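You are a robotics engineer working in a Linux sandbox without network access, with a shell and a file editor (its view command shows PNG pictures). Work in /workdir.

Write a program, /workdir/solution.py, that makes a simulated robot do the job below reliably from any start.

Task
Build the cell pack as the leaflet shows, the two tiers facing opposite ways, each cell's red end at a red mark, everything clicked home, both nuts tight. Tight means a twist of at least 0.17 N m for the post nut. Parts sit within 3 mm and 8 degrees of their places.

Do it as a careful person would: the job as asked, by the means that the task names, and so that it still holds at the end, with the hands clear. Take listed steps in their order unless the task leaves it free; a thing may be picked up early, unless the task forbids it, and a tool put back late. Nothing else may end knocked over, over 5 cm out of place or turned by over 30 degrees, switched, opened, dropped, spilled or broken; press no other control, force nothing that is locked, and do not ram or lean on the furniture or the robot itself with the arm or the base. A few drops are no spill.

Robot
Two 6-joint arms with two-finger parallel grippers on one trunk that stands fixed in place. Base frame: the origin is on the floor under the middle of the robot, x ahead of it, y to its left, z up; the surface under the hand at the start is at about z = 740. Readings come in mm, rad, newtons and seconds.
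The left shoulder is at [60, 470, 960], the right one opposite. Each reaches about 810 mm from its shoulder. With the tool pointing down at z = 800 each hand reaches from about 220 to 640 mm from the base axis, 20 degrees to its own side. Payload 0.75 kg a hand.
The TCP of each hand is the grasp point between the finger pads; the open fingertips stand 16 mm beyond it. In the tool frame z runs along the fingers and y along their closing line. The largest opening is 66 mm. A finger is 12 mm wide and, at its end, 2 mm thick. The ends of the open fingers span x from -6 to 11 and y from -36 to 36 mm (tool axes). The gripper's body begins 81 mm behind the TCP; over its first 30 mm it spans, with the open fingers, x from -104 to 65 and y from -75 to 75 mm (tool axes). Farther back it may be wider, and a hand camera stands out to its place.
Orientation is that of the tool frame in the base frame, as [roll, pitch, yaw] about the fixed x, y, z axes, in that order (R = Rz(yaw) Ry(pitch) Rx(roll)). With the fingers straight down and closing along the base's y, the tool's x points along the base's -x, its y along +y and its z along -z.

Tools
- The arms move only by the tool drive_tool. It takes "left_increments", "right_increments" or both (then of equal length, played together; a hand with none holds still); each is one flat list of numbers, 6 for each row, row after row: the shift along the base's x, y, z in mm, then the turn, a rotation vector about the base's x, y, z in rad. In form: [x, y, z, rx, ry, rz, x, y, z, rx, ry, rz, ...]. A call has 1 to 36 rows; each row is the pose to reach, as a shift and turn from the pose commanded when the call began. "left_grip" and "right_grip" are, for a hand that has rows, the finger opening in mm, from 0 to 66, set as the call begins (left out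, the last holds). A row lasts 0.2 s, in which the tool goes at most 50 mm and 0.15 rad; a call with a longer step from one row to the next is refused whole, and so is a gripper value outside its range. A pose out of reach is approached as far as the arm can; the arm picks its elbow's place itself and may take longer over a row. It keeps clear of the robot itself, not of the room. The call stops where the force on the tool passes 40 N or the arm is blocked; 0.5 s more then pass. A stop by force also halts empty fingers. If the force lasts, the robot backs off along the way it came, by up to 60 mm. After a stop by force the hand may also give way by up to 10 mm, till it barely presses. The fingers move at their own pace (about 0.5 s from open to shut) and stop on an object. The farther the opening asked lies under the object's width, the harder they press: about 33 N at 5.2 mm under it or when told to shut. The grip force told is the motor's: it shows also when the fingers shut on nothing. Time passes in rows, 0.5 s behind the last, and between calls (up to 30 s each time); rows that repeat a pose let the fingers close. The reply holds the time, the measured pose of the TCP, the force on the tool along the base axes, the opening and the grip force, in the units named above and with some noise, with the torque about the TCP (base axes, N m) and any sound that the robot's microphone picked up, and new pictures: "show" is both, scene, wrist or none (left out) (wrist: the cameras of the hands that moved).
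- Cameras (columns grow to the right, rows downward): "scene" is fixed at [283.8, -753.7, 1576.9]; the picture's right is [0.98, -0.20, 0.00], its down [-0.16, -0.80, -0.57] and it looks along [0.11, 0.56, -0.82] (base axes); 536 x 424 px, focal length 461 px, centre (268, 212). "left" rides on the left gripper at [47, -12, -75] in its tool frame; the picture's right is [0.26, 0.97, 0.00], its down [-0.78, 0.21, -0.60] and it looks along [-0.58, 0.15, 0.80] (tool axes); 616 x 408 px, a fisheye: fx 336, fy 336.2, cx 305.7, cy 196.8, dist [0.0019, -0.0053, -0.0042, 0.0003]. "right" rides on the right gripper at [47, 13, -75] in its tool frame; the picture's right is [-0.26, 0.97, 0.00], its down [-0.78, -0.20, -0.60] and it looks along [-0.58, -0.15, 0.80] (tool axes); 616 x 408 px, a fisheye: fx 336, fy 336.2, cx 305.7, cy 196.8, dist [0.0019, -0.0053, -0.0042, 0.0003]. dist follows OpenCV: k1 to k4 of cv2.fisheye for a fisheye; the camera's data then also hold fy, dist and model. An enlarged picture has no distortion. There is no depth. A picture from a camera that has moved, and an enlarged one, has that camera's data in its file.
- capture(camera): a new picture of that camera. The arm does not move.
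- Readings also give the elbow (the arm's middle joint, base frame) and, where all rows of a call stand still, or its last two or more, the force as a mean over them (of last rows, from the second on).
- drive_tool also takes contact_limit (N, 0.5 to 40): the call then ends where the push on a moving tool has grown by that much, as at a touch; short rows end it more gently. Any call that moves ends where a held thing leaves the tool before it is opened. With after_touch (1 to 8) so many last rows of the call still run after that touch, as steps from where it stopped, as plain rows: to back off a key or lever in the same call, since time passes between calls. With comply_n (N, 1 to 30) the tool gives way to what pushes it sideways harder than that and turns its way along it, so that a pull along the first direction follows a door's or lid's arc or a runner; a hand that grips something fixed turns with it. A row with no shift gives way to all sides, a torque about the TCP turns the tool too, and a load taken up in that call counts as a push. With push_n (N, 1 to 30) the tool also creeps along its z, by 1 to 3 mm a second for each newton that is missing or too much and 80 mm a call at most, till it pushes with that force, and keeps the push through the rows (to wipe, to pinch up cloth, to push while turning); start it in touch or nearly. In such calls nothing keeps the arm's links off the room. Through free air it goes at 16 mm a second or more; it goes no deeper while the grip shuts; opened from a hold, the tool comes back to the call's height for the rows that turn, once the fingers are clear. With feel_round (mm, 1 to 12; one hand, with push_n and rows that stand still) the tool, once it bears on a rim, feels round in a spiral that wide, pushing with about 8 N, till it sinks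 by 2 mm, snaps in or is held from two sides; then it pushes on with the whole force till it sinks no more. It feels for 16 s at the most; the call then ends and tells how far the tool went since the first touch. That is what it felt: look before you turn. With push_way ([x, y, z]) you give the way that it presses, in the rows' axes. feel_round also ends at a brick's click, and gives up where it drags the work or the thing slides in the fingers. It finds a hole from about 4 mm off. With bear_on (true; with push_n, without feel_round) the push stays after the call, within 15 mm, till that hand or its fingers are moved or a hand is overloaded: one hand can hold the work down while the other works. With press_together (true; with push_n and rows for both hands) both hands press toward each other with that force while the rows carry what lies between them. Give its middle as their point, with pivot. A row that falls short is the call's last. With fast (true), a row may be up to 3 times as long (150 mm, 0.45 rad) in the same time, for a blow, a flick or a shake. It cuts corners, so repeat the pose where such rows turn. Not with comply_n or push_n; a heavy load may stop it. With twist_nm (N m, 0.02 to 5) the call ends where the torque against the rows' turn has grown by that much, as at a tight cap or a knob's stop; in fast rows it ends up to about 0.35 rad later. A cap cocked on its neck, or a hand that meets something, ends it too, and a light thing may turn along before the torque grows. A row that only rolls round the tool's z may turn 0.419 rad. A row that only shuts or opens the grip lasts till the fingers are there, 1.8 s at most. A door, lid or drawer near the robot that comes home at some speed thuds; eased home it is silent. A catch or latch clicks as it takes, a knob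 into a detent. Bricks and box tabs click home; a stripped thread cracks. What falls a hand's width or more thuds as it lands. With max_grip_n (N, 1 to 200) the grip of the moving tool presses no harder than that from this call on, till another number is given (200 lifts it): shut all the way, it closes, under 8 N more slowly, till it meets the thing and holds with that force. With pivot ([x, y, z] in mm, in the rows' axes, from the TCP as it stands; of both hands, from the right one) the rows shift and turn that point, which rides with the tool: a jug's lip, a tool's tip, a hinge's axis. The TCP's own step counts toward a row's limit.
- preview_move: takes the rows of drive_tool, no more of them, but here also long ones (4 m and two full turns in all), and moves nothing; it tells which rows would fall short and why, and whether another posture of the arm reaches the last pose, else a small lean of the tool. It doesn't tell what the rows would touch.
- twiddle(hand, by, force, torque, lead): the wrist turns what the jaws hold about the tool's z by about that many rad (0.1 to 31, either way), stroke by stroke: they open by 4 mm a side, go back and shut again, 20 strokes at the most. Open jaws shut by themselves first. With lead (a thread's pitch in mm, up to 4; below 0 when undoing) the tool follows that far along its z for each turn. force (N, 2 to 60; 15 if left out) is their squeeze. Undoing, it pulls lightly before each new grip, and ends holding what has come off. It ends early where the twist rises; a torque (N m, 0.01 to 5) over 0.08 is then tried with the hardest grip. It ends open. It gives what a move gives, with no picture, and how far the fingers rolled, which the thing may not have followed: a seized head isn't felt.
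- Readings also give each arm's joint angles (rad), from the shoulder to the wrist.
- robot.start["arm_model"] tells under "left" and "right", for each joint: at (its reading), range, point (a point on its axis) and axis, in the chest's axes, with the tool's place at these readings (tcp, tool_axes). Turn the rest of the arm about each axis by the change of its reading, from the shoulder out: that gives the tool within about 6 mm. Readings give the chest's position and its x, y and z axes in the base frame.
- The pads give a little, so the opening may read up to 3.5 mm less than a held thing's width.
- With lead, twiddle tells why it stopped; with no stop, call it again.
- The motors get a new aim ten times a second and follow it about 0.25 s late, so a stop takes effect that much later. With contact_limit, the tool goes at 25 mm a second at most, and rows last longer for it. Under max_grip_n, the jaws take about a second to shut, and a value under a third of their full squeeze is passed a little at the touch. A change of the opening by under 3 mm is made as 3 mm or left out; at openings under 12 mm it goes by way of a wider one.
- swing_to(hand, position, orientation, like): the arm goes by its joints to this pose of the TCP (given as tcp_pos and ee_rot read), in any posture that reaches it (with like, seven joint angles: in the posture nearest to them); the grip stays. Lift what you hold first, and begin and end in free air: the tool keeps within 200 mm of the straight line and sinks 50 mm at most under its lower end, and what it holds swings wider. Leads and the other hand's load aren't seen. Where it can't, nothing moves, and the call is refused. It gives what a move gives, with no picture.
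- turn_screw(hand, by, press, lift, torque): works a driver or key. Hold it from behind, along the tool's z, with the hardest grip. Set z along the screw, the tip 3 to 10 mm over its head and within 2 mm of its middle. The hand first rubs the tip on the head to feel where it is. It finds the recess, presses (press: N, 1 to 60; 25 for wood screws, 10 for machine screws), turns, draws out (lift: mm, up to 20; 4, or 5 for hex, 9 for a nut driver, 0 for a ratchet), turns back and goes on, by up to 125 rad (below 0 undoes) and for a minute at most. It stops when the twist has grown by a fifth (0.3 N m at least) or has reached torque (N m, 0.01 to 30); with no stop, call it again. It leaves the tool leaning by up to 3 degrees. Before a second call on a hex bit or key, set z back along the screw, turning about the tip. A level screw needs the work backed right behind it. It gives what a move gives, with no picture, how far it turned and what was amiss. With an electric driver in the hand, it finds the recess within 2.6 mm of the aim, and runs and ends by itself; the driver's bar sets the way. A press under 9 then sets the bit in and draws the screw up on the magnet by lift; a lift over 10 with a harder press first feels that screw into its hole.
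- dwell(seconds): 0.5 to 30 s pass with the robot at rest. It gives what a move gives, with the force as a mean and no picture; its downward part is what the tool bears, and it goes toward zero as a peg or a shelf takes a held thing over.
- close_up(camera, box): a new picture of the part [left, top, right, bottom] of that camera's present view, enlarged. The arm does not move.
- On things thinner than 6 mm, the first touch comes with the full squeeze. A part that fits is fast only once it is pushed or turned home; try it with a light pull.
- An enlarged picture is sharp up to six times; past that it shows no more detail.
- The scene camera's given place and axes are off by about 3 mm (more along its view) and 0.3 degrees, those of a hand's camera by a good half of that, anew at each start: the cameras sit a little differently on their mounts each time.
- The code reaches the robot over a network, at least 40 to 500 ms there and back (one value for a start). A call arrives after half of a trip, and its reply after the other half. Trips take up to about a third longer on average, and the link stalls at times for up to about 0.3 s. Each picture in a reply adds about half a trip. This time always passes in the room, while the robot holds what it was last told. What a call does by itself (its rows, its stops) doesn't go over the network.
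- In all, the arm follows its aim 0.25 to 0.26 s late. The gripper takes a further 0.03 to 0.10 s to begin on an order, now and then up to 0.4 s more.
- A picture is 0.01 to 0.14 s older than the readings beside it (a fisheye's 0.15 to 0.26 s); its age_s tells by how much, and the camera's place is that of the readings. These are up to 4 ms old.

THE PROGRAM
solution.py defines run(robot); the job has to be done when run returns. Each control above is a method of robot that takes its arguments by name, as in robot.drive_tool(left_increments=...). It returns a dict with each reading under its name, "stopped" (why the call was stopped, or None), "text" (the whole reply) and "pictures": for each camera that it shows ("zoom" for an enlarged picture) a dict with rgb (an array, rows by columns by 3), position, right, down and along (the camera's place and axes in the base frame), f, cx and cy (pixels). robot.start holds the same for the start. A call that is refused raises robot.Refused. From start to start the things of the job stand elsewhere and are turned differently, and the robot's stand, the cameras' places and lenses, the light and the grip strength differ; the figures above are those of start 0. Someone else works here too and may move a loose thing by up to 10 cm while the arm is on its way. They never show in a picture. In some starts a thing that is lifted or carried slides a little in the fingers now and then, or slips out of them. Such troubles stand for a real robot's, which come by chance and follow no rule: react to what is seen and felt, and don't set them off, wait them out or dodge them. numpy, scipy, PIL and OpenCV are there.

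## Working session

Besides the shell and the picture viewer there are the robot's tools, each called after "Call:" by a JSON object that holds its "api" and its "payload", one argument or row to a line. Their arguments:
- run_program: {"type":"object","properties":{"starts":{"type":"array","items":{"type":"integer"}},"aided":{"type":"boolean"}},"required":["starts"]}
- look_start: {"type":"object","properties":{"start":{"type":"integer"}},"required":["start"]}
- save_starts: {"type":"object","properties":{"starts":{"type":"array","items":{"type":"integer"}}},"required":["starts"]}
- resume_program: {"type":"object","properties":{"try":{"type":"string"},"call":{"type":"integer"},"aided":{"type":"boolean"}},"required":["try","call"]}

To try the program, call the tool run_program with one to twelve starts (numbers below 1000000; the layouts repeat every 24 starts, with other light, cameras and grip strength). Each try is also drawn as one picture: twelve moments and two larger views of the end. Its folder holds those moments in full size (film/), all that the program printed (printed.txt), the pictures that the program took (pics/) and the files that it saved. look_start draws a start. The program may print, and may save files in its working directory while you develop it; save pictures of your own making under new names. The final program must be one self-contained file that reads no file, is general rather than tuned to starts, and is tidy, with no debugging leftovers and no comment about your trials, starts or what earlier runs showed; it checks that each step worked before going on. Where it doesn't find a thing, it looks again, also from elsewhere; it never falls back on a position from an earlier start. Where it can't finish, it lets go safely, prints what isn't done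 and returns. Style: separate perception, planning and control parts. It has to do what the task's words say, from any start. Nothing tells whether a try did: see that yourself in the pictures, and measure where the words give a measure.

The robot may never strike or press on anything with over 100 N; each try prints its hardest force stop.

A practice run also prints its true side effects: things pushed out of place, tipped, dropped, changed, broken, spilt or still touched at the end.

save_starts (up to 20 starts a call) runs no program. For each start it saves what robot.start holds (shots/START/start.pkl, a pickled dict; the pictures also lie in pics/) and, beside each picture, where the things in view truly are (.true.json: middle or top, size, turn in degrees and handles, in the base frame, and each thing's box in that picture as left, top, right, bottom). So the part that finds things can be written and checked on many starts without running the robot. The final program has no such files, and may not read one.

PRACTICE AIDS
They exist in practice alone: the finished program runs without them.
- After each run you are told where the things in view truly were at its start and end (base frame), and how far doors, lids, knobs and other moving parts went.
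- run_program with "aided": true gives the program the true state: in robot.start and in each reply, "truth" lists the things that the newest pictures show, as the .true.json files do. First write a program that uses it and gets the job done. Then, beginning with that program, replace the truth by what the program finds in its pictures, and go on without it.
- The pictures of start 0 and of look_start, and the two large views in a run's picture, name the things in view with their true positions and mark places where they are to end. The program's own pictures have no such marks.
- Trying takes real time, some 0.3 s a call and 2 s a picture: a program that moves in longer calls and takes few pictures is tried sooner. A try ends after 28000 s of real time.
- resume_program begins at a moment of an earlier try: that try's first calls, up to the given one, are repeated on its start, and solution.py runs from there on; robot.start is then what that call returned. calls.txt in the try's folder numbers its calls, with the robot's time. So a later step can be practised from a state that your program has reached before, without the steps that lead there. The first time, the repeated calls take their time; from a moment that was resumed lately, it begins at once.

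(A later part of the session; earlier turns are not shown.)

```bash
cd /workdir; cat src/j_job.py
```

```text
# =====================================================================================
# The job
# =====================================================================================

FRONT_STRIP, WHOLE_DEPTH = 220, 380


class Job:
    """Builds the pack step by step, in the leaflet's order."""

    def __init__(self, robot):
        self.worker = Worker(robot)
        self.world, self.arms = self.worker.world, [hand.arm for hand in self.worker.hands.values()]
        self.troubled = False

    def take(self, choose):
        """Get hold of the part and by the plan that `choose` gives, choosing anew if a close look spoils the plan. Returns the hand."""
        for _ in range(5):
            thing, plan = choose()
            if plan is None:
                self.worker.clarify(thing)
                continue
            if plan.seat and thing.kind in LARGE:
                self.worker.rehearse(plan)
            tool = self.worker.approach(thing, plan)
            if tool is not None:
                hand = self.worker.hands[plan.arm.side]
                self.worker.grasp(hand, thing, plan, tool)
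                return hand
        raise Failed(f'no hand can get at the {thing.kind.name}')

    def persist(self, step, tries=6):
        """Do a step, and after a trouble put things in order and do it again."""
        for left in reversed(range(tries)):
            try:
                self.recover()
                return step()
            except Failed as trouble:
                print(f'Trouble: {trouble}.')
                self.troubled = True
                if not left:
                    raise

    def free_hand(self, hand):
        """Raise a hand clear of the work and empty it: what it still holds goes to a free place."""
        worker, thing = self.worker, hand.held
        if thing and thing.kind is not BASE:
            worker.lift(hand, HOVER)
            pick = hand.plan.pick
            pick.costs = np.where(np.arange(len(pick.costs)) == hand.plan.number, 0, np.inf)
            hand.plan = plan_removal([pick], self.world.relief([thing]), thing, thing.kind.rests) or hand.plan
            return worker.set_down(hand)
        if thing:
            hand.let_go()
        if hand.gap > hand.opening + 3:
            hand.grip(min(hand.gap + 12, WIDEST))
        worker.lift(hand, HOVER)

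    def recover(self):
        """After a trouble: empty the hands, and find the pack and whatever has fallen."""
        if self.troubled:
            for hand in self.worker.hands.values():
                if hand not in self.worker.parked:
                    hand.anchor()
                    self.free_hand(hand)
            if self.world.the(MAT):
                self.worker.review_pack()
            for hand in self.worker.hands.values():
                while hand.lost:
                    self.worker.look_for(hand.lost.pop())
            self.troubled = False

    def search(self, depth, wanted=None):
        """Look over the table for the loose parts, the clear cover too if that is missing."""
        pictures = self.worker.survey(depth, wanted)
        if pictures and not self.world.the(COVER):
            self.worker.find_cover(pictures, apply(self.world.the(MAT).place, (TABLE_SPAN[0][0] + depth / 2, 0, 0)), (depth / 2, 520))

    def look_around(self):
        self.world.things = []
        self.worker.calibrate()
        self.search(FRONT_STRIP)
        if not self.world.complete():
            self.search(WHOLE_DEPTH)
        self.world.unseen = []

    def move_aside(self, thing, reserved):
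        def choose():
            if thing not in self.world.things:
                raise Failed(f'the {thing.kind.name} is not where it was')
            picks = pick_stances(self.arms, self.world.relief([thing]), thing)
            return thing, plan_removal(picks, self.world.relief([thing], reserved), thing, thing.kind.rests[:1 if thing.kind is NUT else 4])

        hand = self.take(choose)
        self.worker.lift(hand, 20)
        self.worker.set_down(hand)

    def draw_base_near(self):
        """Slide the base to where the hands can work on it from above."""
        base = self.world.the(BASE)
        for _ in range(10):
            goal, in_way = plan_workplace(self.arms, self.world)
            if goal is None:
                raise Failed('there is no room to work on the base')
            if in_way:
                self.move_aside(min(in_way, key=lambda thing: thing.kind is HOLDER), [([swept_by_base(base.place, goal, 20)], np.eye(4))])
            elif np.linalg.norm(goal[:2, 3] - base.place[:2, 3]) < 10:
                return
            else:
                relief = self.world.relief([base])
                plan = cheapest(Transfer(pick, Stances(pick.arm, relief, BASE, goal, Stances.PUTTING, 1.0))
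                                for pick in pick_stances(self.arms, relief, base))
                if plan is None:
                    raise Failed('no hand can get at the base')
                hand, tool = self.worker.hands[plan.arm.side], self.worker.approach(base, plan)
                if tool is not None and not plan_workplace(self.arms, self.world)[1]:
                    self.worker.grasp(hand, base, plan, tool)
                    self.worker.slide(hand, goal)
        raise Failed('the base does not get to its workplace')

    def find_loose(self, kind):
        """The loose parts of a kind; if none is known, the whole table is looked over for one."""
        if not self.world.loose(kind):
            self.search(WHOLE_DEPTH, kind)
        if not self.world.loose(kind):
            raise Failed(f'no {kind.name} is to be seen')
        return self.world.loose(kind)

    def choose_part(self, seat):
        """A loose part for a seat, and its transfer: into the seat if one can be had, or else to a stopover."""
        things, options = self.find_loose(seat.kind), []
        things = [thing for thing in things if self.world.on_pack(thing)] or things
        puts = seat_stances(self.arms, self.world.relief(things), seat, self.world.the(BASE).place)
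        for thing in sorted(things, key=lambda thing: (thing.failures, -thing.middle[1] * np.sign(seat.home[1, 3]))):
            picks = pick_stances(self.arms, self.world.relief([thing]), thing)
            plan = cheapest(Transfer(pick, put) for pick, put in zip(picks, puts))
            options.append((plan.cost + thing.failures if plan else np.inf, thing, picks, plan))
            if options[-1][0] < GOOD_ENOUGH:
                break
        _, thing, _, plan = min(options, key=lambda option: option[0])
        if plan:
            plan.seat = seat
            return thing, plan
        for _, thing, picks, _ in options:
            relief = self.world.relief([thing])
            plan = plan_stopover(picks, puts, relief, seat.kind, True) or plan_stopover(picks, puts, relief, seat.kind, False)
            if plan:
                break
        return thing, plan

    def fetch(self, seat):
        """Take up a part so that it can go into its seat. Returns the hand."""
        for _ in range(6):
            hand = self.take(lambda: self.choose_part(seat))
            self.worker.lift(hand, 20)
            if hand.plan.seat:
                return hand
            self.worker.set_down(hand)
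        raise Failed(f'the {seat.name} cannot be brought to its place')

    def fill(self, seat):
        if not self.world.seated_in(seat):
            self.worker.insert(self.fetch(seat))
        thing = self.world.seated_in(seat)
        hand = self.worker.working_hand(thing.middle)
        self.worker.engage(hand)
        self.worker.secure(hand, thing)

    def withdraw(self):
        for hand in self.worker.hands.values():
            self.worker.park(hand)

    def run(self):
        to_do = list(LEAFLET)
        try:
            self.persist(self.look_around, 3)
            self.persist(self.draw_base_near)
            while to_do:
                self.persist(lambda: self.fill(to_do[0]))
                to_do.pop(0)
        except Failed:
            print('Not done:', ', '.join(seat.name for seat in to_do))
        try:
            self.persist(self.withdraw, 3)
        except Failed:
            print('Not done: taking the hands away')
        if not to_do:
            print('The pack is built.')


def run(robot):
    Job(robot).run()
```

```bash
cd /workdir; cat src/g_plan.py
```

```text
# =====================================================================================
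# Planning
# =====================================================================================

HOVER = 35.0
ROW_SHIFT, ROW_TURN = 40.0, 0.135


def leaning(yaw, tilt=0.0, towards=0.0):
    """The tool's orientation: turned about the vertical, then tilted to point towards a heading."""
    return rot(np.array([np.sin(towards), -np.cos(towards), 0]) * tilt) @ rot(EZ * yaw) @ DOWN


ORIENTATIONS = np.array([leaning(yaw * DEG, tilt * DEG, towards * DEG) for yaw in range(0, 360, 15)
                         for tilt in range(0, 51, 10) for towards in range(0, 360 if tilt else 1, 30)])


def plan_view(arm, relief, target, wish, distance):
    """Joint angles that bring a point well into the camera's picture, with the tool turned about as wished."""
    camera, off_axis = arm.given_mount[:3, 3], 24 * DEG
    sight = unit(np.array([-np.sin(off_axis), -camera[1] / 150, np.cos(off_axis)]))
    unlike = np.arccos(np.clip((np.einsum('nij,ij->n', ORIENTATIONS, wish) - 1) / 2, -1, 1)) \
        + 2 * np.arccos(np.clip(ORIENTATIONS[:, :, 2] @ wish[:, 2], -1, 1))
    for far in distance * np.array([1, 1.25, 1.6, 2]):
        tools = poses(target - ORIENTATIONS @ (camera + far * sight), ORIENTATIONS)
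        reached = np.flatnonzero(arm.slack(arm.joints(tools, 1)) > 0.08)
        best = reached[np.argsort(unlike[reached])[:150]]
        free = best[relief.room(tools[best], hand_cloud(WIDEST, WIDEST), Relief.TRAVEL) > 10]
        if len(free):
            return arm.joints(tools[free[0]])
    return None


def plan_transit(arm, relief, start, goal, gaps, load=None):
    """Joint angles from start to goal, raised on the way so that the hand and its load (points on the tool) pass over everything."""
    plain = np.linspace(start, goal, 41)
    tools = arm.true_pose(plain)
    clouds = list(hand_cloud(*gaps))
    if load is not None:
        clouds[0] = np.vstack([clouds[0], load])
    lack = np.maximum(-relief.room(tools, clouds, Relief.TRAVEL), 0)
    run = np.linalg.norm(np.diff(tools[:, :3, 3], axis=0), axis=1) + 100 * np.abs(np.diff(plain[:, 3:], axis=0)).max(1)
    run = np.r_[0, np.cumsum(run)]
    tools[:, 2, 3] += (lack - 0.5 * np.abs(run - run[:, None])).max(1)
    raised = np.clip(plain + wrap(arm.joints(tools) - plain), JOINT_LOW, JOINT_HIGH)
    return np.vstack([start, raised, goal])


def row_efforts(arm, path):
    """How many rows each step of a path of joint angles needs at the greatest speed."""
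    tools = arm.read_pose(path)
    steps = np.array([between(a, b) for a, b in zip(tools, tools[1:])])
    return np.maximum(np.linalg.norm(steps[:, :3], axis=1) / ROW_SHIFT, np.linalg.norm(steps[:, 3:], axis=1) / ROW_TURN)


def paced(arm, path, pace=1.0):
    """A path cut into rows, at a share of the greatest speed, starting and ending gently."""
    effort = np.r_[0, np.cumsum(row_efforts(arm, path) + 1e-6)]
    counts = np.arange(1, int(effort[-1] / pace / 0.93) + 4)
    speeds = np.minimum(1, np.minimum(0.4 * counts, 0.3 * counts[::-1] - 0.15))
    return np.stack([np.interp(np.cumsum(speeds) / speeds.sum() * effort[-1], effort, joint) for joint in path.T], 1)


LEANS = np.arange(-45, 46, 7.5) * DEG
GOOD_ENOUGH = 3.0


def raised(places, height):
    return shift(z=height) @ places


@lru_cache(maxsize=None)
def grasps_of(kind):
    """The ways to hold a part: the tool's poses in its frame, the widths between the fingers, and how poor each hold is."""
    grasps = []
    for grip in kind.grips:
        for flip, lean, spot, depth in product((0, np.pi), LEANS, grip.spots, grip.depths):
            turn, tip = rot(EY * lean) @ rot(EZ * flip) @ DOWN, np.array([spot, 0, 5 * abs(np.sin(lean)) - depth])
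            grasps.append((grip.frame @ pose(tip - turn @ [grip.centre, 0, TIP[2]], turn), grip.width,
                           0.02 * abs(spot) + 0.15 * (grip.depths[0] - depth)))
    return [np.array(column) for column in zip(*grasps)]


def reach_costs(arm, tools, rise=HOVER):
    """How awkward each pose of the tool is for the arm and its camera; inf where the arm can't come down to it."""
    tilt = np.arccos(np.clip(-tools[:, 2, 2], -1, 1))
    costs, some = np.full(len(tools), np.inf), np.flatnonzero(tilt < 68 * DEG)
    low, high = arm.joints(tools[some], 1), arm.joints(raised(tools[some], rise), 1)
    slack = np.minimum(arm.slack(low), arm.slack(high)) - (np.abs(low - high).max(1) > 1)
    grazing = np.arccos(np.clip(tools[some, 2, :3] @ unit(arm.given_mount[:3, 3] - TIP), -1, 1))
    costs[some] = np.where(slack > 0.03, tilt[some] ** 2 + 2 * ramp(slack, 0.35, 0) ** 2 + ramp(grazing, 45 * DEG, 90 * DEG), np.inf)
    return costs


class Stances:
    """For each grasp of a part at a pose, with one arm: its cost, the best twin of that pose, the fingers' opening and the lift needed.

    The fingers open by one of `spreads` (mm, cost) beyond the part's width; the part may stay up to `give` above the pose.
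    """

    PICKING, PUTTING = ((12, 0.0), (6, 0.8), (3.5, 2.5)), ((3.5, 0.0),)

    def __init__(self, arm, relief, kind, place, spreads, give=0.0, rise=HOVER, wanted=True):
        grasps, widths, _ = grasps_of(kind)
        twins = place @ kind.twins
        twin, grasp = np.nonzero(np.broadcast_to(wanted, (len(twins), len(grasps))))
        tools = twins[twin] @ grasps[grasp]
        reach = reach_costs(arm, tools, rise) + 3 * tools[:, 2, 1] ** 2
        table = np.full((len(spreads), len(twins), len(grasps), 2), np.inf)
        for width, (k, (spread, penalty)) in product(set(widths), enumerate(spreads)):
            some = np.flatnonzero(np.isfinite(reach) & (widths[grasp] == width))
            clouds = hand_cloud(width, width + spread)
            lift = np.maximum(-relief.room(tools[some], clouds, Relief.TIGHT), 0)
            some, lift = some[lift <= give], lift[lift <= give]
            cramped = np.clip(-relief.room(tools[some], clouds, Relief.AMPLE) - lift, 0, 10)
            table[k, twin[some], grasp[some]] = np.stack([reach[some] + penalty + 0.15 * cramped + 0.15 * lift, lift], 1)
        spread, twin = np.divmod(table[..., 0].reshape(-1, len(grasps)).argmin(0), len(twins))
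        self.arm, self.kind, self.twins, self.openings = arm, kind, kind.twins[twin], widths + np.array(spreads)[spread, 0]
        self.costs, self.lifts = table[spread, twin, np.arange(len(grasps))].T
        self.place = place


class Transfer:
    """The best way for one arm to take a part from one stance to another."""

    def __init__(self, pick, put):
        grasps, widths, flaws = grasps_of(pick.kind)
        costs = pick.costs + put.costs + flaws
        k = costs.argmin()
        self.arm, self.cost, self.number, self.grasp, self.width = pick.arm, costs[k], k, grasps[k], widths[k]
        self.pick_twin, self.opening, self.goal, self.put_twin = pick.twins[k], pick.openings[k], put.place, put.twins[k]
        self.pick, self.seat = pick, None


def cheapest(plans):
    return min((plan for plan in plans if plan is not None and np.isfinite(plan.cost)), key=lambda plan: plan.cost, default=None)


def pick_stances(arms, relief, thing):
    return [Stances(arm, relief, thing.kind, thing.place, Stances.PICKING, give=1.0) for arm in arms]


def seat_stances(arms, relief, seat, pack):
    """The stances in a seat. The more upright the hand, the surer its aim; a nut and the cover it has to hold from above."""
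    tilts = np.arccos(np.clip(-grasps_of(seat.kind)[0][:, 2, 2], -1, 1))
    wanted = tilts < {NUT: 2, COVER: 16}.get(seat.kind, 180) * DEG
    stances = [Stances(arm, relief, seat.kind, pack @ seat.home, Stances.PUTTING, seat.give + 1.0, seat.entry + 25, wanted) for arm in arms]
    for stance in stances:
        stance.costs = stance.costs + (seat.kind is not CELL) * tilts ** 2
    return stances


def free_places(relief, kind, rests, near, count):
    """Poses in which a part can rest on level ground with room round it, at a number of spots near a point."""
    spots = corners(np.arange(282, 583, 12), np.arange(-600, 601, 12), [0])
    spots[:, 2] = relief.height(spots)
    spots = spots[np.isin(spots[:, 2].round(), (MAT_Z, TABLE_Z))]
    spots, places = spots[np.argsort(np.linalg.norm(spots[:, :2] - near[:2], axis=1))], []
    for rest in rests:
        turned = poses(np.zeros(3), turns(2, np.arange(0, 1 if kind is NUT and abs(rest[2, 2]) > 0.9 else 360, 30) * DEG))
        feet = thinned(apply(rest, kind.skin) * [1, 1, 0], 10) @ turned[:, :3, :3].transpose(0, 2, 1)
        fits = np.stack([(relief.height(spots[:, None] + foot, 18).max(1) < spots[:, 2] + 0.5)
                         & (relief.height(spots[:, None] + 0.6 * foot, -8).min(1) > spots[:, 2] - 0.5) for foot in feet], 1)
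        for _ in range(count):
            left = np.flatnonzero(fits.any(1))
            if len(left):
                k = left[fits[left[:8]].sum(1).argmax()]
                places += list(shift(*spots[k]) @ turned[fits[k]] @ rest)
                fits[np.linalg.norm(spots - spots[k], axis=1) < 55] = False
    return places


def transfer_to(picks, relief, place):
    return cheapest(Transfer(pick, Stances(pick.arm, relief, pick.kind, place, Stances.PICKING[:1], 1.0, wanted=np.isfinite(pick.costs)))
                    for pick in picks if np.isfinite(pick.costs).any())


def plan_stopover(picks, puts, relief, kind, direct):
    """The first of two transfers that take a part to its seat by way of a free place; unless `direct`, one that stands it up more."""
    plans, askew = [], 10 * np.arccos(np.clip(-grasps_of(kind)[0][:, 2, 2], -1, 1))
    rests = [rest for rest in kind.rests if kind is not NUT or rest[2, 2] > (0.9 if direct else -0.5)]
    for place in free_places(relief, kind, rests, np.array([370, 0]), 7 if direct else 3):
        first = transfer_to(picks, relief, place)
        if first:
            onward = [(put.arm, put.costs if direct else askew) for put in puts]
            first.cost += min((Stances(arm, relief, kind, place, Stances.PICKING[:1], 1.0, wanted=np.isfinite(costs)).costs + costs).min()
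                              for arm, costs in onward)
            plans.append(first)
    return cheapest(plans)


def plan_removal(picks, relief, thing, rests):
    """A transfer of a part to a free place nearby, where it lies in one of some of its rests."""
    plans = []
    for place in free_places(relief, thing.kind, rests, thing.middle, 5):
        plan = transfer_to(picks, relief, place)
        if plan:
            step = between(thing.place @ plan.pick_twin, place @ plan.put_twin)
            plan.cost += np.linalg.norm(step[:3]) / 300 + 0.3 * np.linalg.norm(step[3:])
            plans.append(plan)
    return cheapest(plans)


def swept_by_base(start, goal, margin):
    """The room that the base takes on its way to a goal, with a margin there."""
    plate = corners(*PLATE_SPAN, (-40, 40))
    return Solid(np.vstack([apply(start, plate - 3 * np.sign(plate)), apply(goal, plate + margin * np.sign(plate) * [1, 1, 0])]), GROUND)


def plan_workplace(arms, world):
    """Where to slide the base so that each post is well within reach of an upright hand, and what is in the way of that."""
    base, mat, deck = (world.the(kind) for kind in (BASE, MAT, DECK))
    fixed = np.vstack([apply(mat.place, skin(MAT.shape[2:], 4.0)), apply(deck.place @ shift(y=8), DECK.skin)])
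    movable = [(thing, apply(thing.place, thing.kind.skin)) for thing in world.things if thing not in (base, mat, deck)]
    choices = []
    for x, y in product(np.arange(430, 531, 2.5), range(-72, 73, 6)):
        goal = flat(x, y, MAT_Z, heading(mat.place[:, 0]))
        tools = [pose(apply(goal, (0, arm.sign * POST_Y, POST_TOP + 15)), DOWN) for arm in arms]
        slack = min(arm.joints(tool, 1)[2] - JOINT_LOW[2] for arm, tool in zip(arms, tools))
        spare = swept_by_base(base.place, goal, 0).distance(fixed).min() if slack > -0.2 else 0
        if spare > 0:
            narrow, wide = swept_by_base(base.place, goal, 10), swept_by_base(base.place, goal, 20)
            in_way = [thing for thing, points in movable if (narrow if thing.kind is HOLDER else wide).distance(points).min() < 2]
            choices.append((len(in_way) + 40 * max(0.45 - slack, 0) ** 2 + 0.5 * ramp(spare, 5, 0) + abs(y) / 50, goal, in_way))
    return min(choices, key=lambda choice: choice[0])[1:] if choices else (None, [])


def over_nut(nut, yaw):
    """The tool's pose for turning a nut on its post."""
    return flat(*nut.place[:3, 3], yaw) @ pose((-1.2, 0, 5.5 + TIP[2]), rot(EX * np.pi))


def plan_push(arm, relief, top, gap, yaws, now):
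    """The tool's pose in which the fingertips best bear on the point `top`, closing along its y turned by one of some yaws."""
    tools = []
    for yaw, lean in product(yaws, LEANS):
        turn = rot(EZ * yaw) @ rot(EY * lean) @ DOWN
        corner = TIP + 5 * EX * np.sign(-turn[2, 0]) * (abs(lean) > 0.01)
        tools.append(top @ pose(-turn @ corner, turn))
    tools = np.array(tools)
    costs = reach_costs(arm, tools, 25) + [2 * (1 + tool[2, 2]) + 0.1 * np.linalg.norm(between(now, tool)[3:]) for tool in tools]
    costs[relief.room(raised(tools, 1), hand_cloud(gap, gap)[1:], Relief.TIGHT[1:]) < 0] = np.inf
    return tools[costs.argmin()] if np.isfinite(costs.min()) else None
```

```bash
cd /workdir; sed -n 1,250p src/i_skills.py
```

```text
# =====================================================================================
# Skills
# =====================================================================================

ROLL_END, TIGHT, TWIST_AIM = 2.8, 0.17, 0.26
PUSHES, FIRM_PUSHES, LIGHT_PUSH = (6, 11, 16, 21, 26, 31), (11, 21, 42), (9,)


class Worker:
    """Both hands, with what they can do to the things of the world. One hand works while the other is parked."""

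    def __init__(self, robot):
        self.link, self.world = Link(robot), World()
        self.hands = {side: Hand(self.link, side) for side in ('left', 'right')}
        self.finder = Finder(self.world, [hand.arm for hand in self.hands.values()])
        self.parked, self.sweeps = set(), 0

    def nearer_hand(self, point):
        return self.hands['left' if point[1] > 0 else 'right']

    def working_hand(self, point):
        """The hand that is at work near a point, or else the nearer one."""
        near = [hand for hand in self.hands.values() if np.linalg.norm(hand.tool[:2, 3] - point[:2]) < 130 and hand not in self.parked]
        return near[0] if near else self.nearer_hand(point)

    def park(self, hand):
        if hand not in self.parked:
            self.travel(hand, hand.arm.joints(pose((310, hand.arm.sign * 520, 990), leaning(-hand.arm.sign * 0.5))))
            self.parked.add(hand)

    def engage(self, hand):
        for other in self.hands.values():
            if other is not hand:
                self.park(other)
        self.parked.discard(hand)

    def travel(self, hand, goal, grip=None):
        """Go to joint angles, over everything in the way."""
        gaps = sorted(float(round(gap)) for gap in (hand.gap, hand.gap if grip is None else grip))
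        load = apply(hand.load, hand.held.kind.skin) if hand.held else None
        for _ in range(3):
            path = plan_transit(hand.arm, self.world.relief([hand.held]), hand.q, goal, gaps, load)
            if hand.arm.true_pose(path[1])[2, 3] > hand.tool[2, 3] + 12:
                hand.follow(paced(hand.arm, path[:2]))
                path = path[1:]
            hand.follow(paced(hand.arm, path, 0.7 if hand.held else 1.0), grip=grip)
            hand.anchor()
            if np.abs(hand.q - goal).max() < 0.08:
                return
            self.lift(hand, 20)
        raise Failed(f'the {hand.side} hand does not get to its goal')

    def view(self, hand, target, wish, distance):
        """A picture of a point from about the wished side, or None if the hand can get none."""
        goal = plan_view(hand.arm, self.world.relief(), target, wish, distance)
        if goal is None:
            return None
        self.engage(hand)
        self.travel(hand, goal, WIDEST)
        return hand.picture()

    def locate(self, hand, thing, reach):
        """Find a large part within a reach of where it is expected, looking from several sides if need be."""
        for yaw, along in ((0, 0), (-50, -0.5), (50, 0.5), (-90, 0), (0, 1), (0, -1)):
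            target = thing.middle + EY * along * reach[1]
            picture = self.view(hand, target, leaning(hand.arm.sign * yaw * DEG), 300)
            if picture is not None and self.finder.sight(picture, thing, reach) is not None:
                return picture
        raise Failed(f'the {thing.kind.name} is not to be seen')

    def study(self, hand, thing, views):
        """Look at a large part from several sides (yaw, tilt, heading of the tilt, distance), to calibrate the arm."""
        for yaw, tilt, towards, distance in views:
            wish = leaning(hand.arm.sign * yaw * DEG, tilt * DEG, hand.arm.sign * towards * DEG)
            picture = self.view(hand, thing.middle + [0, hand.arm.sign * 20, 10], wish, distance)
            if picture is not None:
                self.finder.sight(picture, thing, (24, 24))

    def calibrate(self):
        """Find the deck, the base, the holder and the mat, and learn from them how the arms err."""
        left, right, world = self.hands['left'], self.hands['right'], self.world
        round_side_part = ((0, 0, 0, 210), (70, 20, 90, 170), (-70, 25, -90, 170), (0, 35, 0, 200))
        round_base = ((-50, 30, -60, 190), (30, 20, -60, 200), (-100, 25, -90, 170))
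        deck = world.add(DECK, flat(550, -320, MAT_Z + RISER, 0))
        self.finder.sight_fingers(self.locate(right, deck, (110, 200)))
        self.study(right, deck, round_side_part)
        base = world.add(BASE, shift(y=ROW_PITCH, z=-RISER) @ deck.place)
        self.locate(right, base, (110, 110))
        self.study(right, base, round_base)
        holder = world.add(HOLDER, base.place @ flat(0, ROW_PITCH, 0, np.pi))
        self.finder.sight_fingers(self.locate(left, holder, (130, 130)))
        self.study(left, holder, round_side_part)
        self.study(left, base, round_base)
        places = [shift(z=-RISER) @ deck.place @ shift(y=ROW_PITCH), base.place, holder.place @ flat(0, ROW_PITCH, 0, np.pi)]
        agreed = min(places, key=lambda place: sum(np.linalg.norm(place - other) for other in places))
        world.add(MAT, base.place if np.linalg.norm(agreed - base.place) < 10 else agreed)

    def survey(self, depth, wanted=None):
        """Note the loose parts up to a depth behind the table's edge, looking till every spot has shown or a wanted kind turns up."""
        spots, pictures = self.finder.open_ground(depth), []
        while len(spots) and not self.world.loose(wanted):
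            near = spots[np.linalg.norm(spots - spots[0], axis=1) < 190]
            target = near[np.linalg.norm(near - near.mean(0), axis=1).argmin()]
            hand, self.sweeps = self.nearer_hand(target), self.sweeps + 1
            yaw, towards = hand.arm.sign * np.array([(-120, 60), (0, 180), (60, -120), (-60, 120)][self.sweeps % 4]) * DEG
            picture = self.view(hand, target, leaning(yaw, 12 * DEG, towards), 230)
            spots = spots[np.linalg.norm(spots - target, axis=1) > 35]
            if picture is not None:
                self.finder.scan(picture)
                pictures.append(picture)
                spots = spots[~self.finder.shows_well(picture, spots)]
        return pictures

    def close_looks(self, thing, headings):
        """Measure a small part from one heading after the other. Yields each enlarged picture, and how much of the part it shows."""
        hand = self.nearer_hand(thing.middle)
        for towards in headings:
            if self.view(hand, thing.middle, leaning(towards, 14 * DEG, towards), 140) is not None:
                picture = hand.close_up(thing.middle, thing.kind.shape[0].radius + 18)
                fit = self.finder.measure(picture, thing)
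                if fit.share > thing.kind.convincing:
                    thing.place = fit.place
                yield picture, fit.count * (fit.share > thing.kind.convincing)

    def inspect_cover(self, cover):
        """Look at the cover from several sides to tell which is the open one. Returns whether it is there."""
        across, votes, misses = heading(cover.place[:, 0 if abs(cover.place[2, 2]) > 0.7 else 2]), [], 0
        for picture, count in self.close_looks(cover, across + np.array([0, 180, 35, -145, -35, 145]) * DEG):
            if count > 95:
                votes.append(self.finder.open_side(picture, cover))
            misses += count <= 95
            if misses > len(votes) + 2 or (len(votes) > 1 and abs(sum(votes)) > 0.1):
                break
        if sum(votes) < 0:
            cover.place = cover.place @ pose(EZ * COVER_SIZE[2], rot(UPSIDE_DOWN))
        return len(votes) > 1

    def find_cover(self, pictures, middle, reach):
        for _, place in self.finder.search_cover(pictures, middle, reach)[:4]:
            if self.inspect_cover(self.world.add(COVER, place)):
                return
            self.world.things.pop()

    def look_over(self, point):
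        """Look at the surroundings of a point from three sides, and note the loose parts."""
        hand, pictures = self.nearer_hand(point), []
        for towards in hand.arm.sign * np.array([-160, -40, 80]) * DEG:
            picture = self.view(hand, np.r_[point[:2] - 30 * rot(EZ * towards)[:2, 0], MAT_Z], leaning(towards, 14 * DEG, towards), 250)
            if picture is not None:
                self.finder.scan(picture)
                pictures.append(picture)
        return pictures

    def look_for(self, thing):
        """Find a part again that has been moved or has fallen."""
        if thing.kind in LARGE:
            return self.relocate(thing)
        if thing in self.world.things:
            self.world.things.remove(thing)
        pictures = self.look_over(thing.middle)
        if thing.kind is COVER:
            self.find_cover(pictures, thing.middle, (130, 130))

    def relocate(self, thing):
        """Find a large part again, near where it was, on the mat or on the pack."""
        thing.landmark, last = None, thing.place
        for yaw, along in ((0, 0), (-50, -70), (50, 70), (-90, 0), (0, -200), (0, 200)):
            centre = last[:3, 3] * [1, 1, 0] + [0, along, MAT_Z]
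            hand = self.nearer_hand(centre)
            picture = self.view(hand, centre, leaning(hand.arm.sign * yaw * DEG), 300)
            for level in sorted({MAT_Z, MAT_Z if thing.kind is BASE else self.world.the(BASE).place[2, 3] + POST_TOP - 10}):
                thing.place = flat(*centre[:2], level, heading(last[:, 0]))
                fit = picture and self.finder.fit_level(picture, thing, (120, 120), 45)
                if fit:
                    thing.place = fit.place
                    return self.world.move_pack(self.world.the(BASE).place)
        thing.place = last
        raise Failed(f'the {thing.kind.name} is not to be found')

    def examine(self, hand, thing):
        """Measure a loose part, and its neighbours, from close above. Returns whether it shows clearly."""
        picture = hand.picture()
        self.finder.scan(picture)
        if thing not in self.world.things:
            return False
        if thing.kind in LARGE:
            fit = self.finder.fit_level(picture, thing) or self.finder.fit_level(picture, thing, (40, 40))
        else:
            fit = self.finder.measure(hand.close_up(thing.middle, thing.kind.shape[0].radius + 14), thing)
        if fit is None or fit.share < thing.kind.convincing - 0.1:
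            return False
        thing.place, thing.landmark = fit.place, None
        return True

    def clarify(self, thing):
        """Look again, from elsewhere, at a part that did not show where it was expected."""
        thing.failures += 1
        if thing.kind in LARGE or thing not in self.world.things \
                or not any(count for _, count in self.close_looks(thing, (thing.failures + np.arange(3)) * 2.1)):
            self.look_for(thing)

    def approach(self, thing, plan):
        """Bring a hand over a part and measure it. Returns the tool's pose for the grip, or None if the plan no longer holds."""
        hand = self.hands[plan.arm.side]
        self.engage(hand)
        self.travel(hand, hand.arm.joints(raised(thing.place @ plan.pick_twin @ plan.grasp, HOVER)), WIDEST)
        if not self.examine(hand, thing):
            self.clarify(thing)
            return None
        tools = raised(thing.place @ thing.kind.twins @ plan.grasp, HOVER)
        steps = np.array([between(hand.tool, tool) for tool in tools])
        near = (np.linalg.norm(steps[:, :3], axis=1) < 20) & (np.linalg.norm(steps[:, 3:], axis=1) < 0.5)
        wanted = np.outer(near, np.arange(len(grasps_of(thing.kind)[0])) == plan.number)
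        stance = Stances(hand.arm, self.world.relief([thing]), thing.kind, thing.place, Stances.PICKING, 2.0, 15, wanted)
        if not np.isfinite(stance.costs[plan.number]):
            return None
        plan.pick_twin, plan.opening = stance.twins[plan.number], stance.openings[plan.number]
        return raised(thing.place @ plan.pick_twin @ plan.grasp, stance.lifts[plan.number])

    def grasp(self, hand, thing, plan, tool):
        """Come down on a part and shut the fingers on it."""
        tips = TIP + np.outer([-0.5, 0.5], EY * plan.opening)
        hand.follow(hand.arm.joints(np.array([raised(tool, height) for height in (HOVER - 4, HOVER - 8, 22, 16, 10, 5, 2, 0.5, 0)])), grip=plan.opening)
        hand.settle(tool, tips, 1.5)
        nominal = inv(plan.grasp)
        hand.load = nudge(nominal, between(nominal, inv(hand.tool) @ thing.place @ plan.pick_twin) * [1, 0, 1, 0, 1, 0])
        hand.grip(0, max_grip_n=thing.kind.squeeze)
        if not -5 < hand.gap - plan.width < 2.5:
            hand.grip(plan.opening)
            thing.failures += 1
            raise Failed(f'the fingers did not get hold of the {thing.kind.name}')
        hand.held, hand.plan, hand.hold_gap, thing.held = thing, plan, hand.gap, True

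    def release(self, hand, opening):
        hand.let_go().place = hand.tool @ hand.load @ inv(hand.plan.put_twin)
        hand.grip(opening)

    def lift(self, hand, height):
        hand.unjam()
        hand.line(raised(hand.tool, height), 10)
        hand.anchor()

    def measure_load(self, hand):
        """Measure how the held part sits in the fingers. Returns the whole picture."""
        thing, whole = hand.held, hand.picture()
        picture = whole if thing.kind in LARGE else hand.close_up(thing.middle, thing.kind.shape[0].radius + 14)
        fit = self.finder.fit_held(picture, thing)
        if fit.share > 0.45:
```

```bash
cd /workdir; sed -n 251,490p src/i_skills.py
```

```text
            thing.place, hand.load = fit.place, inv(picture.tool) @ fit.place
        return whole

    def set_down(self, hand):
        """Put the held part down on the place of its plan, if that is still free."""
        plan, thing = hand.plan, hand.held
        self.travel(hand, hand.arm.joints(raised(plan.goal @ plan.put_twin @ inv(hand.load), HOVER)))
        self.finder.scan(self.measure_load(hand))
        points = apply(plan.goal, thing.kind.skin)
        if self.world.relief([thing]).height(points, 4).max() > points[:, 2].min() + 6:
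            raise Failed(f'the place for the {thing.kind.name} is taken')
        tool = plan.goal @ plan.put_twin @ inv(hand.load)
        hand.line(raised(tool, 5), 6)
        above = hand.miss(tool, [TIP])[1]
        if above < 11:
            hand.sink(above + 6, [TIP])
        if hand.miss(tool, [TIP])[1] > 7:
            self.world.unseen.append(([box(around(0, 90), around(0, 90), (-10, above), GROUND)], shift(*points.mean(0))))
            raise Failed(f'something lies on the place for the {thing.kind.name}')
        hand.command([hand.balance(hand.q)])
        self.release(hand, plan.width + 12)
        self.lift(hand, HOVER)

    def slide(self, hand, goal):
        """Drag the held base over the mat, aiming the farther ahead the more it lags."""
        tool, lead = goal @ inv(hand.load), np.zeros(6)
        for _ in range(5):
            hand.line(nudge(raised(tool, 3), lead), 7, rest=1)
            lag = between(hand.tool, tool) * [1, 1, 0, 0, 0, 1]
            if np.linalg.norm(lag[:2]) < 3:
                break
            lead = np.clip(lead + 0.9 * lag, -35, 35)
        hand.command(np.linspace(hand.aim, hand.balance(hand.q), 3)[1:])
        self.release(hand, 22)
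        self.lift(hand, HOVER + 10)
        self.find_pack(hand)

    def find_pack(self, hand):
        picture = hand.picture()
        if not any(self.finder.track_pack(picture, reach) for reach in (4, 9, 16)):
            raise Failed('the pack does not show clearly')

    def review_pack(self):
        """Look at the pack from above, and at what lies on and round it."""
        base = self.world.the(BASE)
        picture = self.view(self.working_hand(base.middle), base.middle, leaning(0), 220)
        if picture is not None and any(self.finder.track_pack(picture, reach) for reach in (4, 9, 16)):
            self.finder.scan(picture)
        else:
            self.relocate(base)

    def seated(self, hand, height=0.0):
        """The tool's pose at which the held part is a height above its seat."""
        return raised(self.world.the(BASE).place @ hand.plan.seat.home @ hand.plan.put_twin @ inv(hand.load), height)

    def rehearse(self, plan):
        """Measure the pack from where the hand will hold a part that is large enough to hide it."""
        hand = self.hands[plan.arm.side]
        self.engage(hand)
        self.travel(hand, hand.arm.joints(raised(plan.goal @ plan.put_twin @ plan.grasp, plan.seat.entry + 15)), WIDEST)
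        self.find_pack(hand)

    def gauge(self, hand):
        """Measure the held part and, unless it hides that, the pack. Returns the part's guides in the tool's frame."""
        self.measure_load(hand)
        if hand.held.kind not in LARGE:
            self.find_pack(hand)
        return apply(hand.load @ inv(hand.plan.put_twin), hand.plan.seat.guides)

    def enter(self, hand, seat, offset):
        """Line the held part up with its seat and lower it in, feeling for the way if it catches. Returns how high its guides stay."""
        def caught():
            return hand.miss(mouth, guides)[1] > -seat.bite

        guides = self.gauge(hand)
        hand.line(self.seated(hand, seat.entry + 7), 5)
        hand.settle(self.seated(hand, seat.entry + 6), guides, 2.5)
        if seat.kind is not CELL:
            guides = self.gauge(hand)
        mouth = shift(y=offset) @ self.seated(hand, seat.entry)
        hand.align(mouth, guides, 1.2 if seat.kind is CELL else 0.35)
        hand.sink(hand.miss(mouth, guides)[1] + 7, guides)
        if caught():
            hand.press(raised(mouth, -5), guides.mean(0), [3])
        if caught():
            hand.feel()
        if not caught() and seat.kind is not NUT:
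            hand.line(self.seated(hand, seat.give), 3.5, rest=1)
            if seat.kind is not CELL:
                self.measure_load(hand)
        home = self.world.the(BASE).place @ seat.home
        return (apply(hand.held.place @ inv(hand.plan.put_twin), seat.guides) - apply(home, seat.guides))[:, 2]

    def insert(self, hand):
        """Put the held part into its seat and let go of it. A cover that rides on one end, and so draws the hand towards its
        other end, is tried farther towards the first.
        """
        thing, seat, offset, clicks = hand.held, hand.plan.seat, 0.0, self.link.clicks
        self.travel(hand, hand.arm.joints(self.seated(hand, seat.entry + 20)))
        for _ in range(5):
            heights = self.enter(hand, seat, offset)
            if (heights.mean() if seat.kind is CELL else heights.max()) < seat.entry - seat.bite:
                break
            if seat.kind is COVER:
                drawn = between(self.seated(hand), hand.tool)[1] - offset
                offset += 1.2 * np.clip((heights[1] - heights[0]) / 4 - drawn / 2, -1, 1)
            self.lift(hand, seat.entry + 15 - heights.min())
        else:
            raise Failed(f'the {seat.name} does not go into its place')
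        if seat.forces and self.link.clicks == clicks:
            hand.press(self.seated(hand), apply(hand.load @ inv(hand.plan.put_twin), seat.guides.mean(0)), seat.forces)
        thing.clicked = self.link.clicks > clicks
        if seat.kind is NUT:
            hand.bear_down(1.0)
            hand.roll(hand.aim[5] + 0.8, 0.2)
        self.release(hand, hand.plan.width + (3.5 if seat.kind is CELL else 12))
        thing.seat, thing.place = seat, self.world.the(BASE).place @ seat.home
        if seat.kind is not NUT:
            self.lift(hand, 22)

    def measure_seated(self, hand, thing):
        """How high above its home a part is, or None if it doesn't show in its seat."""
        seat = thing.seat
        self.find_pack(hand)
        picture = hand.picture() if thing.kind in LARGE else hand.close_up(thing.middle, thing.kind.shape[0].radius + 16)
        fit, place = self.finder.fit_seated(picture, thing, min(seat.entry, 11))
        in_line = np.linalg.norm(place[:2, 3]) < 2.5 and place[2, 2] > np.cos(8 * DEG)
        low = place[2, 3] < (seat.entry + 1 if thing.kind is NUT else seat.give + 6)
        return place[2, 3] if fit.share > thing.kind.convincing - 0.1 and in_line and low else None

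    @staticmethod
    def unseat(thing):
        """Count a part that is astray as loose again."""
        thing.place, thing.seat = raised(thing.place, thing.seat.entry / 2), None
        raise Failed(f'the {thing.kind.name} does not sit in its place')

    def inspect_seat(self, hand, thing):
        """Check a part in its seat from one side after the other, till it shows there. Returns how high above its home it is."""
        for towards in (-20, -75, 35):
            self.view(hand, thing.middle, leaning(hand.arm.sign * (towards + 20) * DEG, 30 * DEG, hand.arm.sign * towards * DEG), 170)
            height = self.measure_seated(hand, thing)
            if height is not None:
                return height
        self.unseat(thing)

    def push_home(self, hand, thing, along, forces):
        """Press with the fingertips on a part, a share of its length off its middle: till it clicks, if it is one that does."""
        seat, clicks = thing.seat, self.link.clicks
        gap, yaws = (8.0, (0, np.pi)) if thing.kind is CELL else (3.0, np.arange(0, 360, 20) * DEG)
        top = shift(*along * np.diff(seat.guides, axis=0)[0] * (thing.kind in (CELL, COVER)) + EZ * seat.top)
        tool = plan_push(hand.arm, self.world.relief(), thing.place @ top, gap, yaws, hand.tool)
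        if tool is None:
            raise Failed(f'the fingertips cannot get at the {thing.kind.name}')
        on_part, step = inv(thing.place) @ tool, between(hand.tool, raised(tool, seat.give + 8))
        if np.linalg.norm(step[3:]) > 0.3 or np.linalg.norm(step[:2]) > 25 or step[2] > 0:
            self.travel(hand, hand.arm.joints(raised(tool, seat.give + 22)), 30.0)
            self.find_pack(hand)
        tool, point = thing.place @ on_part, apply(inv(on_part), top[:3, 3])
        touch = raised(tool, seat.give + 2)
        hand.line(raised(touch, 6), 4, grip=gap)
        hand.align(touch, [point], 1.2)
        hand.sink(hand.miss(touch, [point])[1] + 2, [point])
        if hand.miss(tool, [point])[1] > seat.entry - seat.bite + 1.5:
            self.unseat(thing)
        hand.press(tool, point, forces if seat.clicks else LIGHT_PUSH)
        thing.clicked = self.link.clicks > clicks
        self.lift(hand, 30)

    def secure(self, hand, thing):
        """Make a part that is in its seat fast there: clicked home, lying flat, or screwed tight."""
        seat = thing.seat
        if thing.kind is NUT:
            self.tighten(hand, thing, self.run_down(hand, thing))
            hand.grip(36.0)
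            return self.lift(hand, 25)
        for along, forces in ((0, PUSHES), (0.25, FIRM_PUSHES), (-0.25, FIRM_PUSHES)):
            if not thing.clicked and (seat.clicks or along):
                if thing.kind is not CELL and hand.arm.sign * thing.middle[1] < -10:
                    hand = self.nearer_hand(thing.middle)
                    self.engage(hand)
                self.push_home(hand, thing, along, forces)
            height = 0.0 if thing.clicked else self.inspect_seat(hand, thing)
            if thing.clicked or (height < 2 and not seat.clicks):
                return
        if height > 0.7:
            raise Failed(f'the {seat.name} is not home')

    def reach_nut(self, hand, nut):
        """Bring the open fingers down round a nut on its post."""
        self.travel(hand, hand.arm.joints(raised(over_nut(nut, QUARTER), 30)), 36.0)
        self.find_pack(hand)
        hand.line(over_nut(nut, QUARTER), 5)

    def regrip_nut(self, hand, nut, angle, squeeze):
        """Open, measure the pack and the nut on its post, wind the wrist back and shut again. Returns the nut's height over its seat."""
        if np.linalg.norm(hand.tool[:3, 3] - nut.middle) > 20:
            self.reach_nut(hand, nut)
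        hand.bear_down(0)
        hand.roll(hand.q[0] + hand.arm.sign * QUARTER, 0.4, grip=36.0)
        hand.anchor()
        height = self.measure_seated(hand, nut)
        if height is None:
            self.lift(hand, 25)
            height = self.inspect_seat(hand, nut)
            self.reach_nut(hand, nut)
        hand.roll(angle, 0.4)
        hand.settle(over_nut(nut, heading(hand.tool[:, 0])), [TIP], 0.8)
        hand.grip(0, max_grip_n=squeeze)
        return height

    def run_down(self, hand, nut):
        """Spin a nut down its post with a light grip till it is felt and seen to sit. Returns the wrist's idle torque."""
        idle = []
        for _ in range(14):
            height = self.regrip_nut(hand, nut, -ROLL_END, 14.0)
            hand.bear_down(0.3 if height < nut.seat.entry - 2.5 else 1.0)
            if not hand.roll(ROLL_END, 0.3 if height > 2.2 else 0.165, twist_nm=0.09):
                idle.append(hand.twist)
            elif height < 1.8:
                return max(np.median(idle), 0.04) if idle else 0.06
        raise Failed('the nut does not run down its post')

    def tighten(self, hand, nut, idle):
        """Turn a nut on in small steps with the hardest grip, till the twist is well over what is asked. Returns that twist."""
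        best = 0.0
        for _ in range(3):
            self.regrip_nut(hand, nut, -1.0, 200.0)
            twists = [0.0]
            while len(twists) < 20 and best < TWIST_AIM:
                hand.roll(hand.aim[5] + (0.04 if twists[-1] > 0.1 else 0.08), 0.05)
                twists.append(hand.twist - idle)
                best = max(best, min(twists[-2:]))
            hand.roll(hand.q[5], 0.05)
            if best > TIGHT + 0.03:
                return best
        raise Failed('the nut does not get tight')
```

```bash
cd /workdir; cat src/h_control.py
```

```text
# =====================================================================================
# Control
# =====================================================================================

MOST_ROWS = 34
# How far a joint's aim leads it (rad): for each unit of its load, while it slides, and at most while it sticks.
DROOP = np.array([0, -7, -3.8, -19, -22, 0]) / 1000
SLIDING = np.array([2.4, 7, 6, 2.5, 3.4, 3]) / 1000
STICKING = np.array([3.5, 7, 7, 5.5, 5.5, 7]) / 1000
LOADED_FRICTION = np.array([0, 4, 0, 0, 0, 0]) / 1000
STIFFNESS = np.array([240, 240, 230, 40, 40, 40])
# The share of each joint's friction that a push has to overcome, and the force from which a push is given in one go.
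PRESSING, FIRM = np.array([0, 0.85, 1, 0, 0, 0]), 35
SHOULDER, ROLL = np.eye(6)[[1, 5]]
AIM_LOW = JOINT_LOW - [0, 0, 0.04, 0, 0.1, 0]


class Failed(Exception):
    """A step did not work."""


class Link:
    """Passes calls to the robot, keeps the newest of each reading and counts the clicks that are heard."""

    def __init__(self, robot):
        self.robot, self.reply, self.clicks = robot, dict(robot.start), 0

    def call(self, tool, **arguments):
        try:
            reply = getattr(self.robot, tool)(**arguments)
        except self.robot.Refused as refusal:
            raise Failed(f'{tool} was refused: {refusal}') from refusal
        self.clicks += any(line.startswith('heard') and ('snap' in line or 'click' in line) for line in reply['text'].splitlines())
        self.reply.update({'stopped': None}, **reply)
        return self.reply


class Hand:
    """Moves one arm along paths of joint angles, making up for the joints' friction, and takes its pictures.

    `held` is the thing between its fingers, `load` that thing's pose in the tool's frame, and `plan` the transfer it was taken for.
    `lost` lists the things that have slipped from it.
    """

    def __init__(self, link, side):
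        self.link, self.side = link, side
        self.lens = Picture(link.reply['pictures'][side])
        self.arm, self.mounts = Arm(side, inv(self.reading) @ self.lens.camera), 1
        self.signs = np.where([1, 0, 0, 1, 0, 1], -self.arm.sign, 1)
        self.aim, self.opening = self.balance(self.q), self.gap
        self.held, self.load, self.plan, self.hold_gap, self.lost = None, None, None, 0.0, []

    def read(self, name):
        return self.link.reply[f'{self.side}_{name}']

    @property
    def reading(self):
        return pose(self.read('tcp_pos'), Rotation.from_euler('xyz', self.read('ee_rot')).as_matrix())

    @property
    def q(self):
        """The joint angles: their own coarse readings, refined by the reading of the tool's pose."""
        coarse = np.delete(self.read('joint angles'), 2) * self.signs
        tool, origins, axes = self.arm.chain(coarse)
        trust = 1 / np.array([0.1] * 3 + [0.001] * 3) ** 2
        rates = np.hstack([np.cross(axes, tool[:3, 3] - origins), axes])
        return coarse + np.linalg.solve(rates * trust @ rates.T + np.eye(6) / 0.0006 ** 2, rates * trust @ between(tool, self.reading))

    @property
    def tool(self):
        return self.arm.true_pose(self.q)

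    @property
    def gap(self):
        return self.read('finger_gap')

    def command(self, aims, grip=None, **options):
        """Send the motors through joint aims, one for each row or as many more as the rows' limits need."""
        rows, last = [], self.aim
        for aim in np.clip(aims, AIM_LOW, JOINT_HIGH):
            count = 1
            while row_efforts(self.arm, np.linspace(last, aim, count + 1)).max() > 1:
                count += 1
            rows += list(np.linspace(last, aim, count + 1)[1:])
            last = aim
        if grip is not None:
            options[f'{self.side}_grip'] = self.opening = float(grip)
        while rows:
            start = self.arm.read_pose(self.aim)
            steps = [between(start, p) for p in self.arm.read_pose(np.array(rows[:MOST_ROWS]))]
            count = next((k for k, step in enumerate(steps) if np.linalg.norm(step[3:]) > 2.9), len(steps))
            reply = self.link.call('drive_tool', **{f'{self.side}_increments': np.ravel(steps[:count]).tolist()}, **options)
            self.aim, rows = (self.q, []) if reply['stopped'] else (rows[count - 1], rows[count:])
            self.check_hold()

    def check_hold(self):
        if self.held:
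            self.held.place = self.tool @ self.load
            if abs(self.gap - self.hold_gap) > 3 or 'left the tool' in (self.link.reply['stopped'] or ''):
                self.lost.append(self.let_go())
                raise Failed(f'the {self.lost[-1].kind.name} slipped out of the fingers')

    def let_go(self):
        thing, self.held = self.held, None
        thing.held = False
        return thing

    def balance(self, q):
        """The aim at which the motors just bear the arm's weight."""
        return q + DROOP * self.arm.loads(q)

    def friction(self, q, unloaded):
        return unloaded + LOADED_FRICTION * self.arm.loads(q)

    def anchor(self):
        """Set the motors' aim anew by a swing on the spot: a stop or a row that fell short leaves it unknown."""
        self.aim = np.clip(self.balance(self.q), AIM_LOW, JOINT_HIGH)
        tool = self.arm.read_pose(self.aim)
        self.link.call('swing_to', hand=self.side, position=tool[:3, 3].tolist(), like=np.insert(self.aim * self.signs, 2, 0).tolist(),
                       orientation=Rotation.from_matrix(tool[:3, :3]).as_euler('xyz').tolist())
        self.check_hold()

    def follow(self, path, rest=0, **options):
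        """Go through joint angles, one for each row."""
        at, way, aims = self.q, np.zeros(6), []
        for q in path:
            moves = np.abs(q - at) > 0.001
            way, at = np.where(moves, np.sign(q - at), way), np.where(moves, q, at)
            aims.append(self.balance(q) + way * self.friction(q, SLIDING))
        self.command(aims + aims[-1:] * rest, **options)

    def creep(self, goal, points, share=0.65, rows=2):
        """Lean on the joints, too gently for them to jump, so that points on the tool drift towards a goal pose's."""
        q = self.q
        miss = (apply(goal, points) - apply(self.tool, points)) * [1, 1, 0.3]
        rates = self.arm.rates(q, points) * [1, 1, 0.3]
        wanted = np.einsum('pjk,pk->j', rates, miss) / np.maximum(np.sqrt((rates ** 2).sum((0, 2)) * len(points)), 60)
        self.command([self.balance(q) + share * self.friction(q, STICKING) * np.clip(wanted / 0.3, -1, 1)] * rows)

    def line(self, goal, speed=8.0, **options):
        """Move the tool straight to a pose, by about `speed` mm in a row."""
        start = self.tool
        step = between(start, goal)
        count = int(max(np.linalg.norm(step[:3]), 100 * np.linalg.norm(step[3:])) / speed) + 2
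        shares = np.sin(np.linspace(0, QUARTER, count + 1)[1:]) if count > 2 else (0.5, 1)
        self.follow(self.arm.joints(np.array([nudge(start, step * share) for share in shares])), **options)

    def miss(self, goal, points):
        """How far points on the tool are from where a goal pose has them: to the side, and in height."""
        off = apply(self.tool, points) - apply(goal, points)
        return np.linalg.norm(off[:, :2], axis=1).max(), off[:, 2].mean()

    def settle(self, goal, points, tolerance, tries=4):
        """Work points on the tool to within a tolerance of where a goal pose has them."""
        for _ in range(tries):
            aside, above = self.miss(goal, points)
            if max(aside, 0.7 * abs(above)) < tolerance:
                break
            if aside > 3 or abs(above) > 1.5:
                self.follow([self.arm.joints(goal)])
            else:
                self.creep(goal, points)

    def on_arc(self, goal, points):
        """The tool's pose at its present height from which the shoulder alone would lower it to a goal pose."""
        q = self.arm.joints(goal)
        return self.arm.true_pose(q + SHOULDER * self.miss(goal, points)[1] / self.arm.rates(q, points)[:, 1, 2].mean())

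    def align(self, goal, points, tolerance, tries=8):
        """Work points on the tool onto the shoulder's arc down to a goal pose. Returns how far they stay off."""
        for _ in range(tries):
            wanted = self.on_arc(goal, points)
            if self.miss(wanted, points)[0] < tolerance:
                break
            self.creep(wanted, points)
        return self.miss(self.on_arc(goal, points), points)[0]

    def sink(self, depth, points):
        """Lower points on the tool by the shoulder alone, which moves without jumps."""
        q, depth = self.q, max(depth, 0)
        turn = -depth / self.arm.rates(q, points)[:, 1, 2].mean()
        self.follow([q + SHOULDER * turn * share for share in np.linspace(0, 1, int(depth / 2.5) + 2)[1:]], rest=1)

    def press(self, goal, point, forces):
        """Push a point on the tool straight down to a goal pose, harder and harder till there is a click, and ease off again."""
        q, clicks = self.arm.joints(goal), self.link.clicks
        lead = -self.arm.rates(q, [point])[0, :, 2] / 1000 / STIFFNESS
        idle = self.balance(q) + PRESSING * np.sign(lead) * self.friction(q, SLIDING)
        for force in forces:
            self.command(np.linspace(self.aim, idle + force * lead, 6 if force < FIRM else 2)[1:])
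            if self.link.clicks > clicks or self.link.reply['stopped']:
                break
        self.command(np.linspace(self.aim, self.balance(self.q), 4)[1:])

    def feel(self):
        """Bear down lightly and feel round in a spiral till the held part sinks in."""
        self.command([self.aim] * 2, push_n=6, feel_round=3, push_way=[0, 0, -1])
        self.anchor()

    def roll(self, angle, step, grip=None, **options):
        """Turn the last joint alone to an angle, by `step` in a row, after the fingers have gone to `grip`. Returns why it stopped."""
        turn, rows = angle - self.aim[5], []
        if grip is not None:
            options[f'{self.side}_grip'] = self.opening = float(grip)
            rows = [0, 0, 0]
        rows += list(np.linspace(0, turn, int(abs(turn) / step) + 2)[1:])
        steps = np.outer(rows, np.r_[0, 0, 0, self.arm.read_pose(self.aim)[:3, 2]])
        stopped = self.link.call('drive_tool', **{f'{self.side}_increments': steps.ravel().tolist()}, **options)['stopped']
        self.aim = self.q if stopped else self.aim + ROLL * turn
        return stopped

    @property
    def twist(self):
        """The torque against a forward roll."""
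        return -self.reading[:3, 2] @ self.read('wrist_torque')

    def bear_down(self, share):
        """Take a share of the shoulder's friction off the way down."""
        q = self.q
        self.command([self.balance(q) + SHOULDER * share * self.friction(q, SLIDING)])

    def grip(self, opening, **options):
        self.command([self.aim], grip=opening, **options)

    def unjam(self):
        """Narrow fingers that could not open as far as told: they are wedged, and would take along what is round them."""
        if self.gap < self.opening - 0.5:
            self.grip(min(self.opening - 3, self.gap))

    def picture(self):
        """A new picture of the hand's camera, taken at rest."""
        for _ in range(3):
            before = self.reading
            self.command([self.aim], show='wrist')
            if np.linalg.norm(between(before, self.reading)[:3]) < 0.8:
                break
        data = self.link.reply['pictures'][self.side]
        self.mounts += 1
        change = between(self.arm.given_mount, inv(self.reading) @ Picture(data).camera)
        self.arm.given_mount = nudge(self.arm.given_mount, change / self.mounts)
        return HandPicture(data, self.arm, self.q, self.gap)

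    def close_up(self, point, radius):
        """An enlarged picture of what lies within a radius of a point."""
        seen = apply(inv(self.tool @ self.arm.mount()), point)
        half = np.clip(self.lens.focal[0] * radius / np.linalg.norm(seen), 40, self.lens.height / 2)
        middle = np.clip(self.lens.project(seen), half, np.array([self.lens.width, self.lens.height]) - half)
        data = self.link.call('close_up', camera=self.side, box=[int(v) for v in np.r_[middle - half, middle + half]])['pictures']['zoom']
        return HandPicture(data, self.arm, self.q, self.gap)
```

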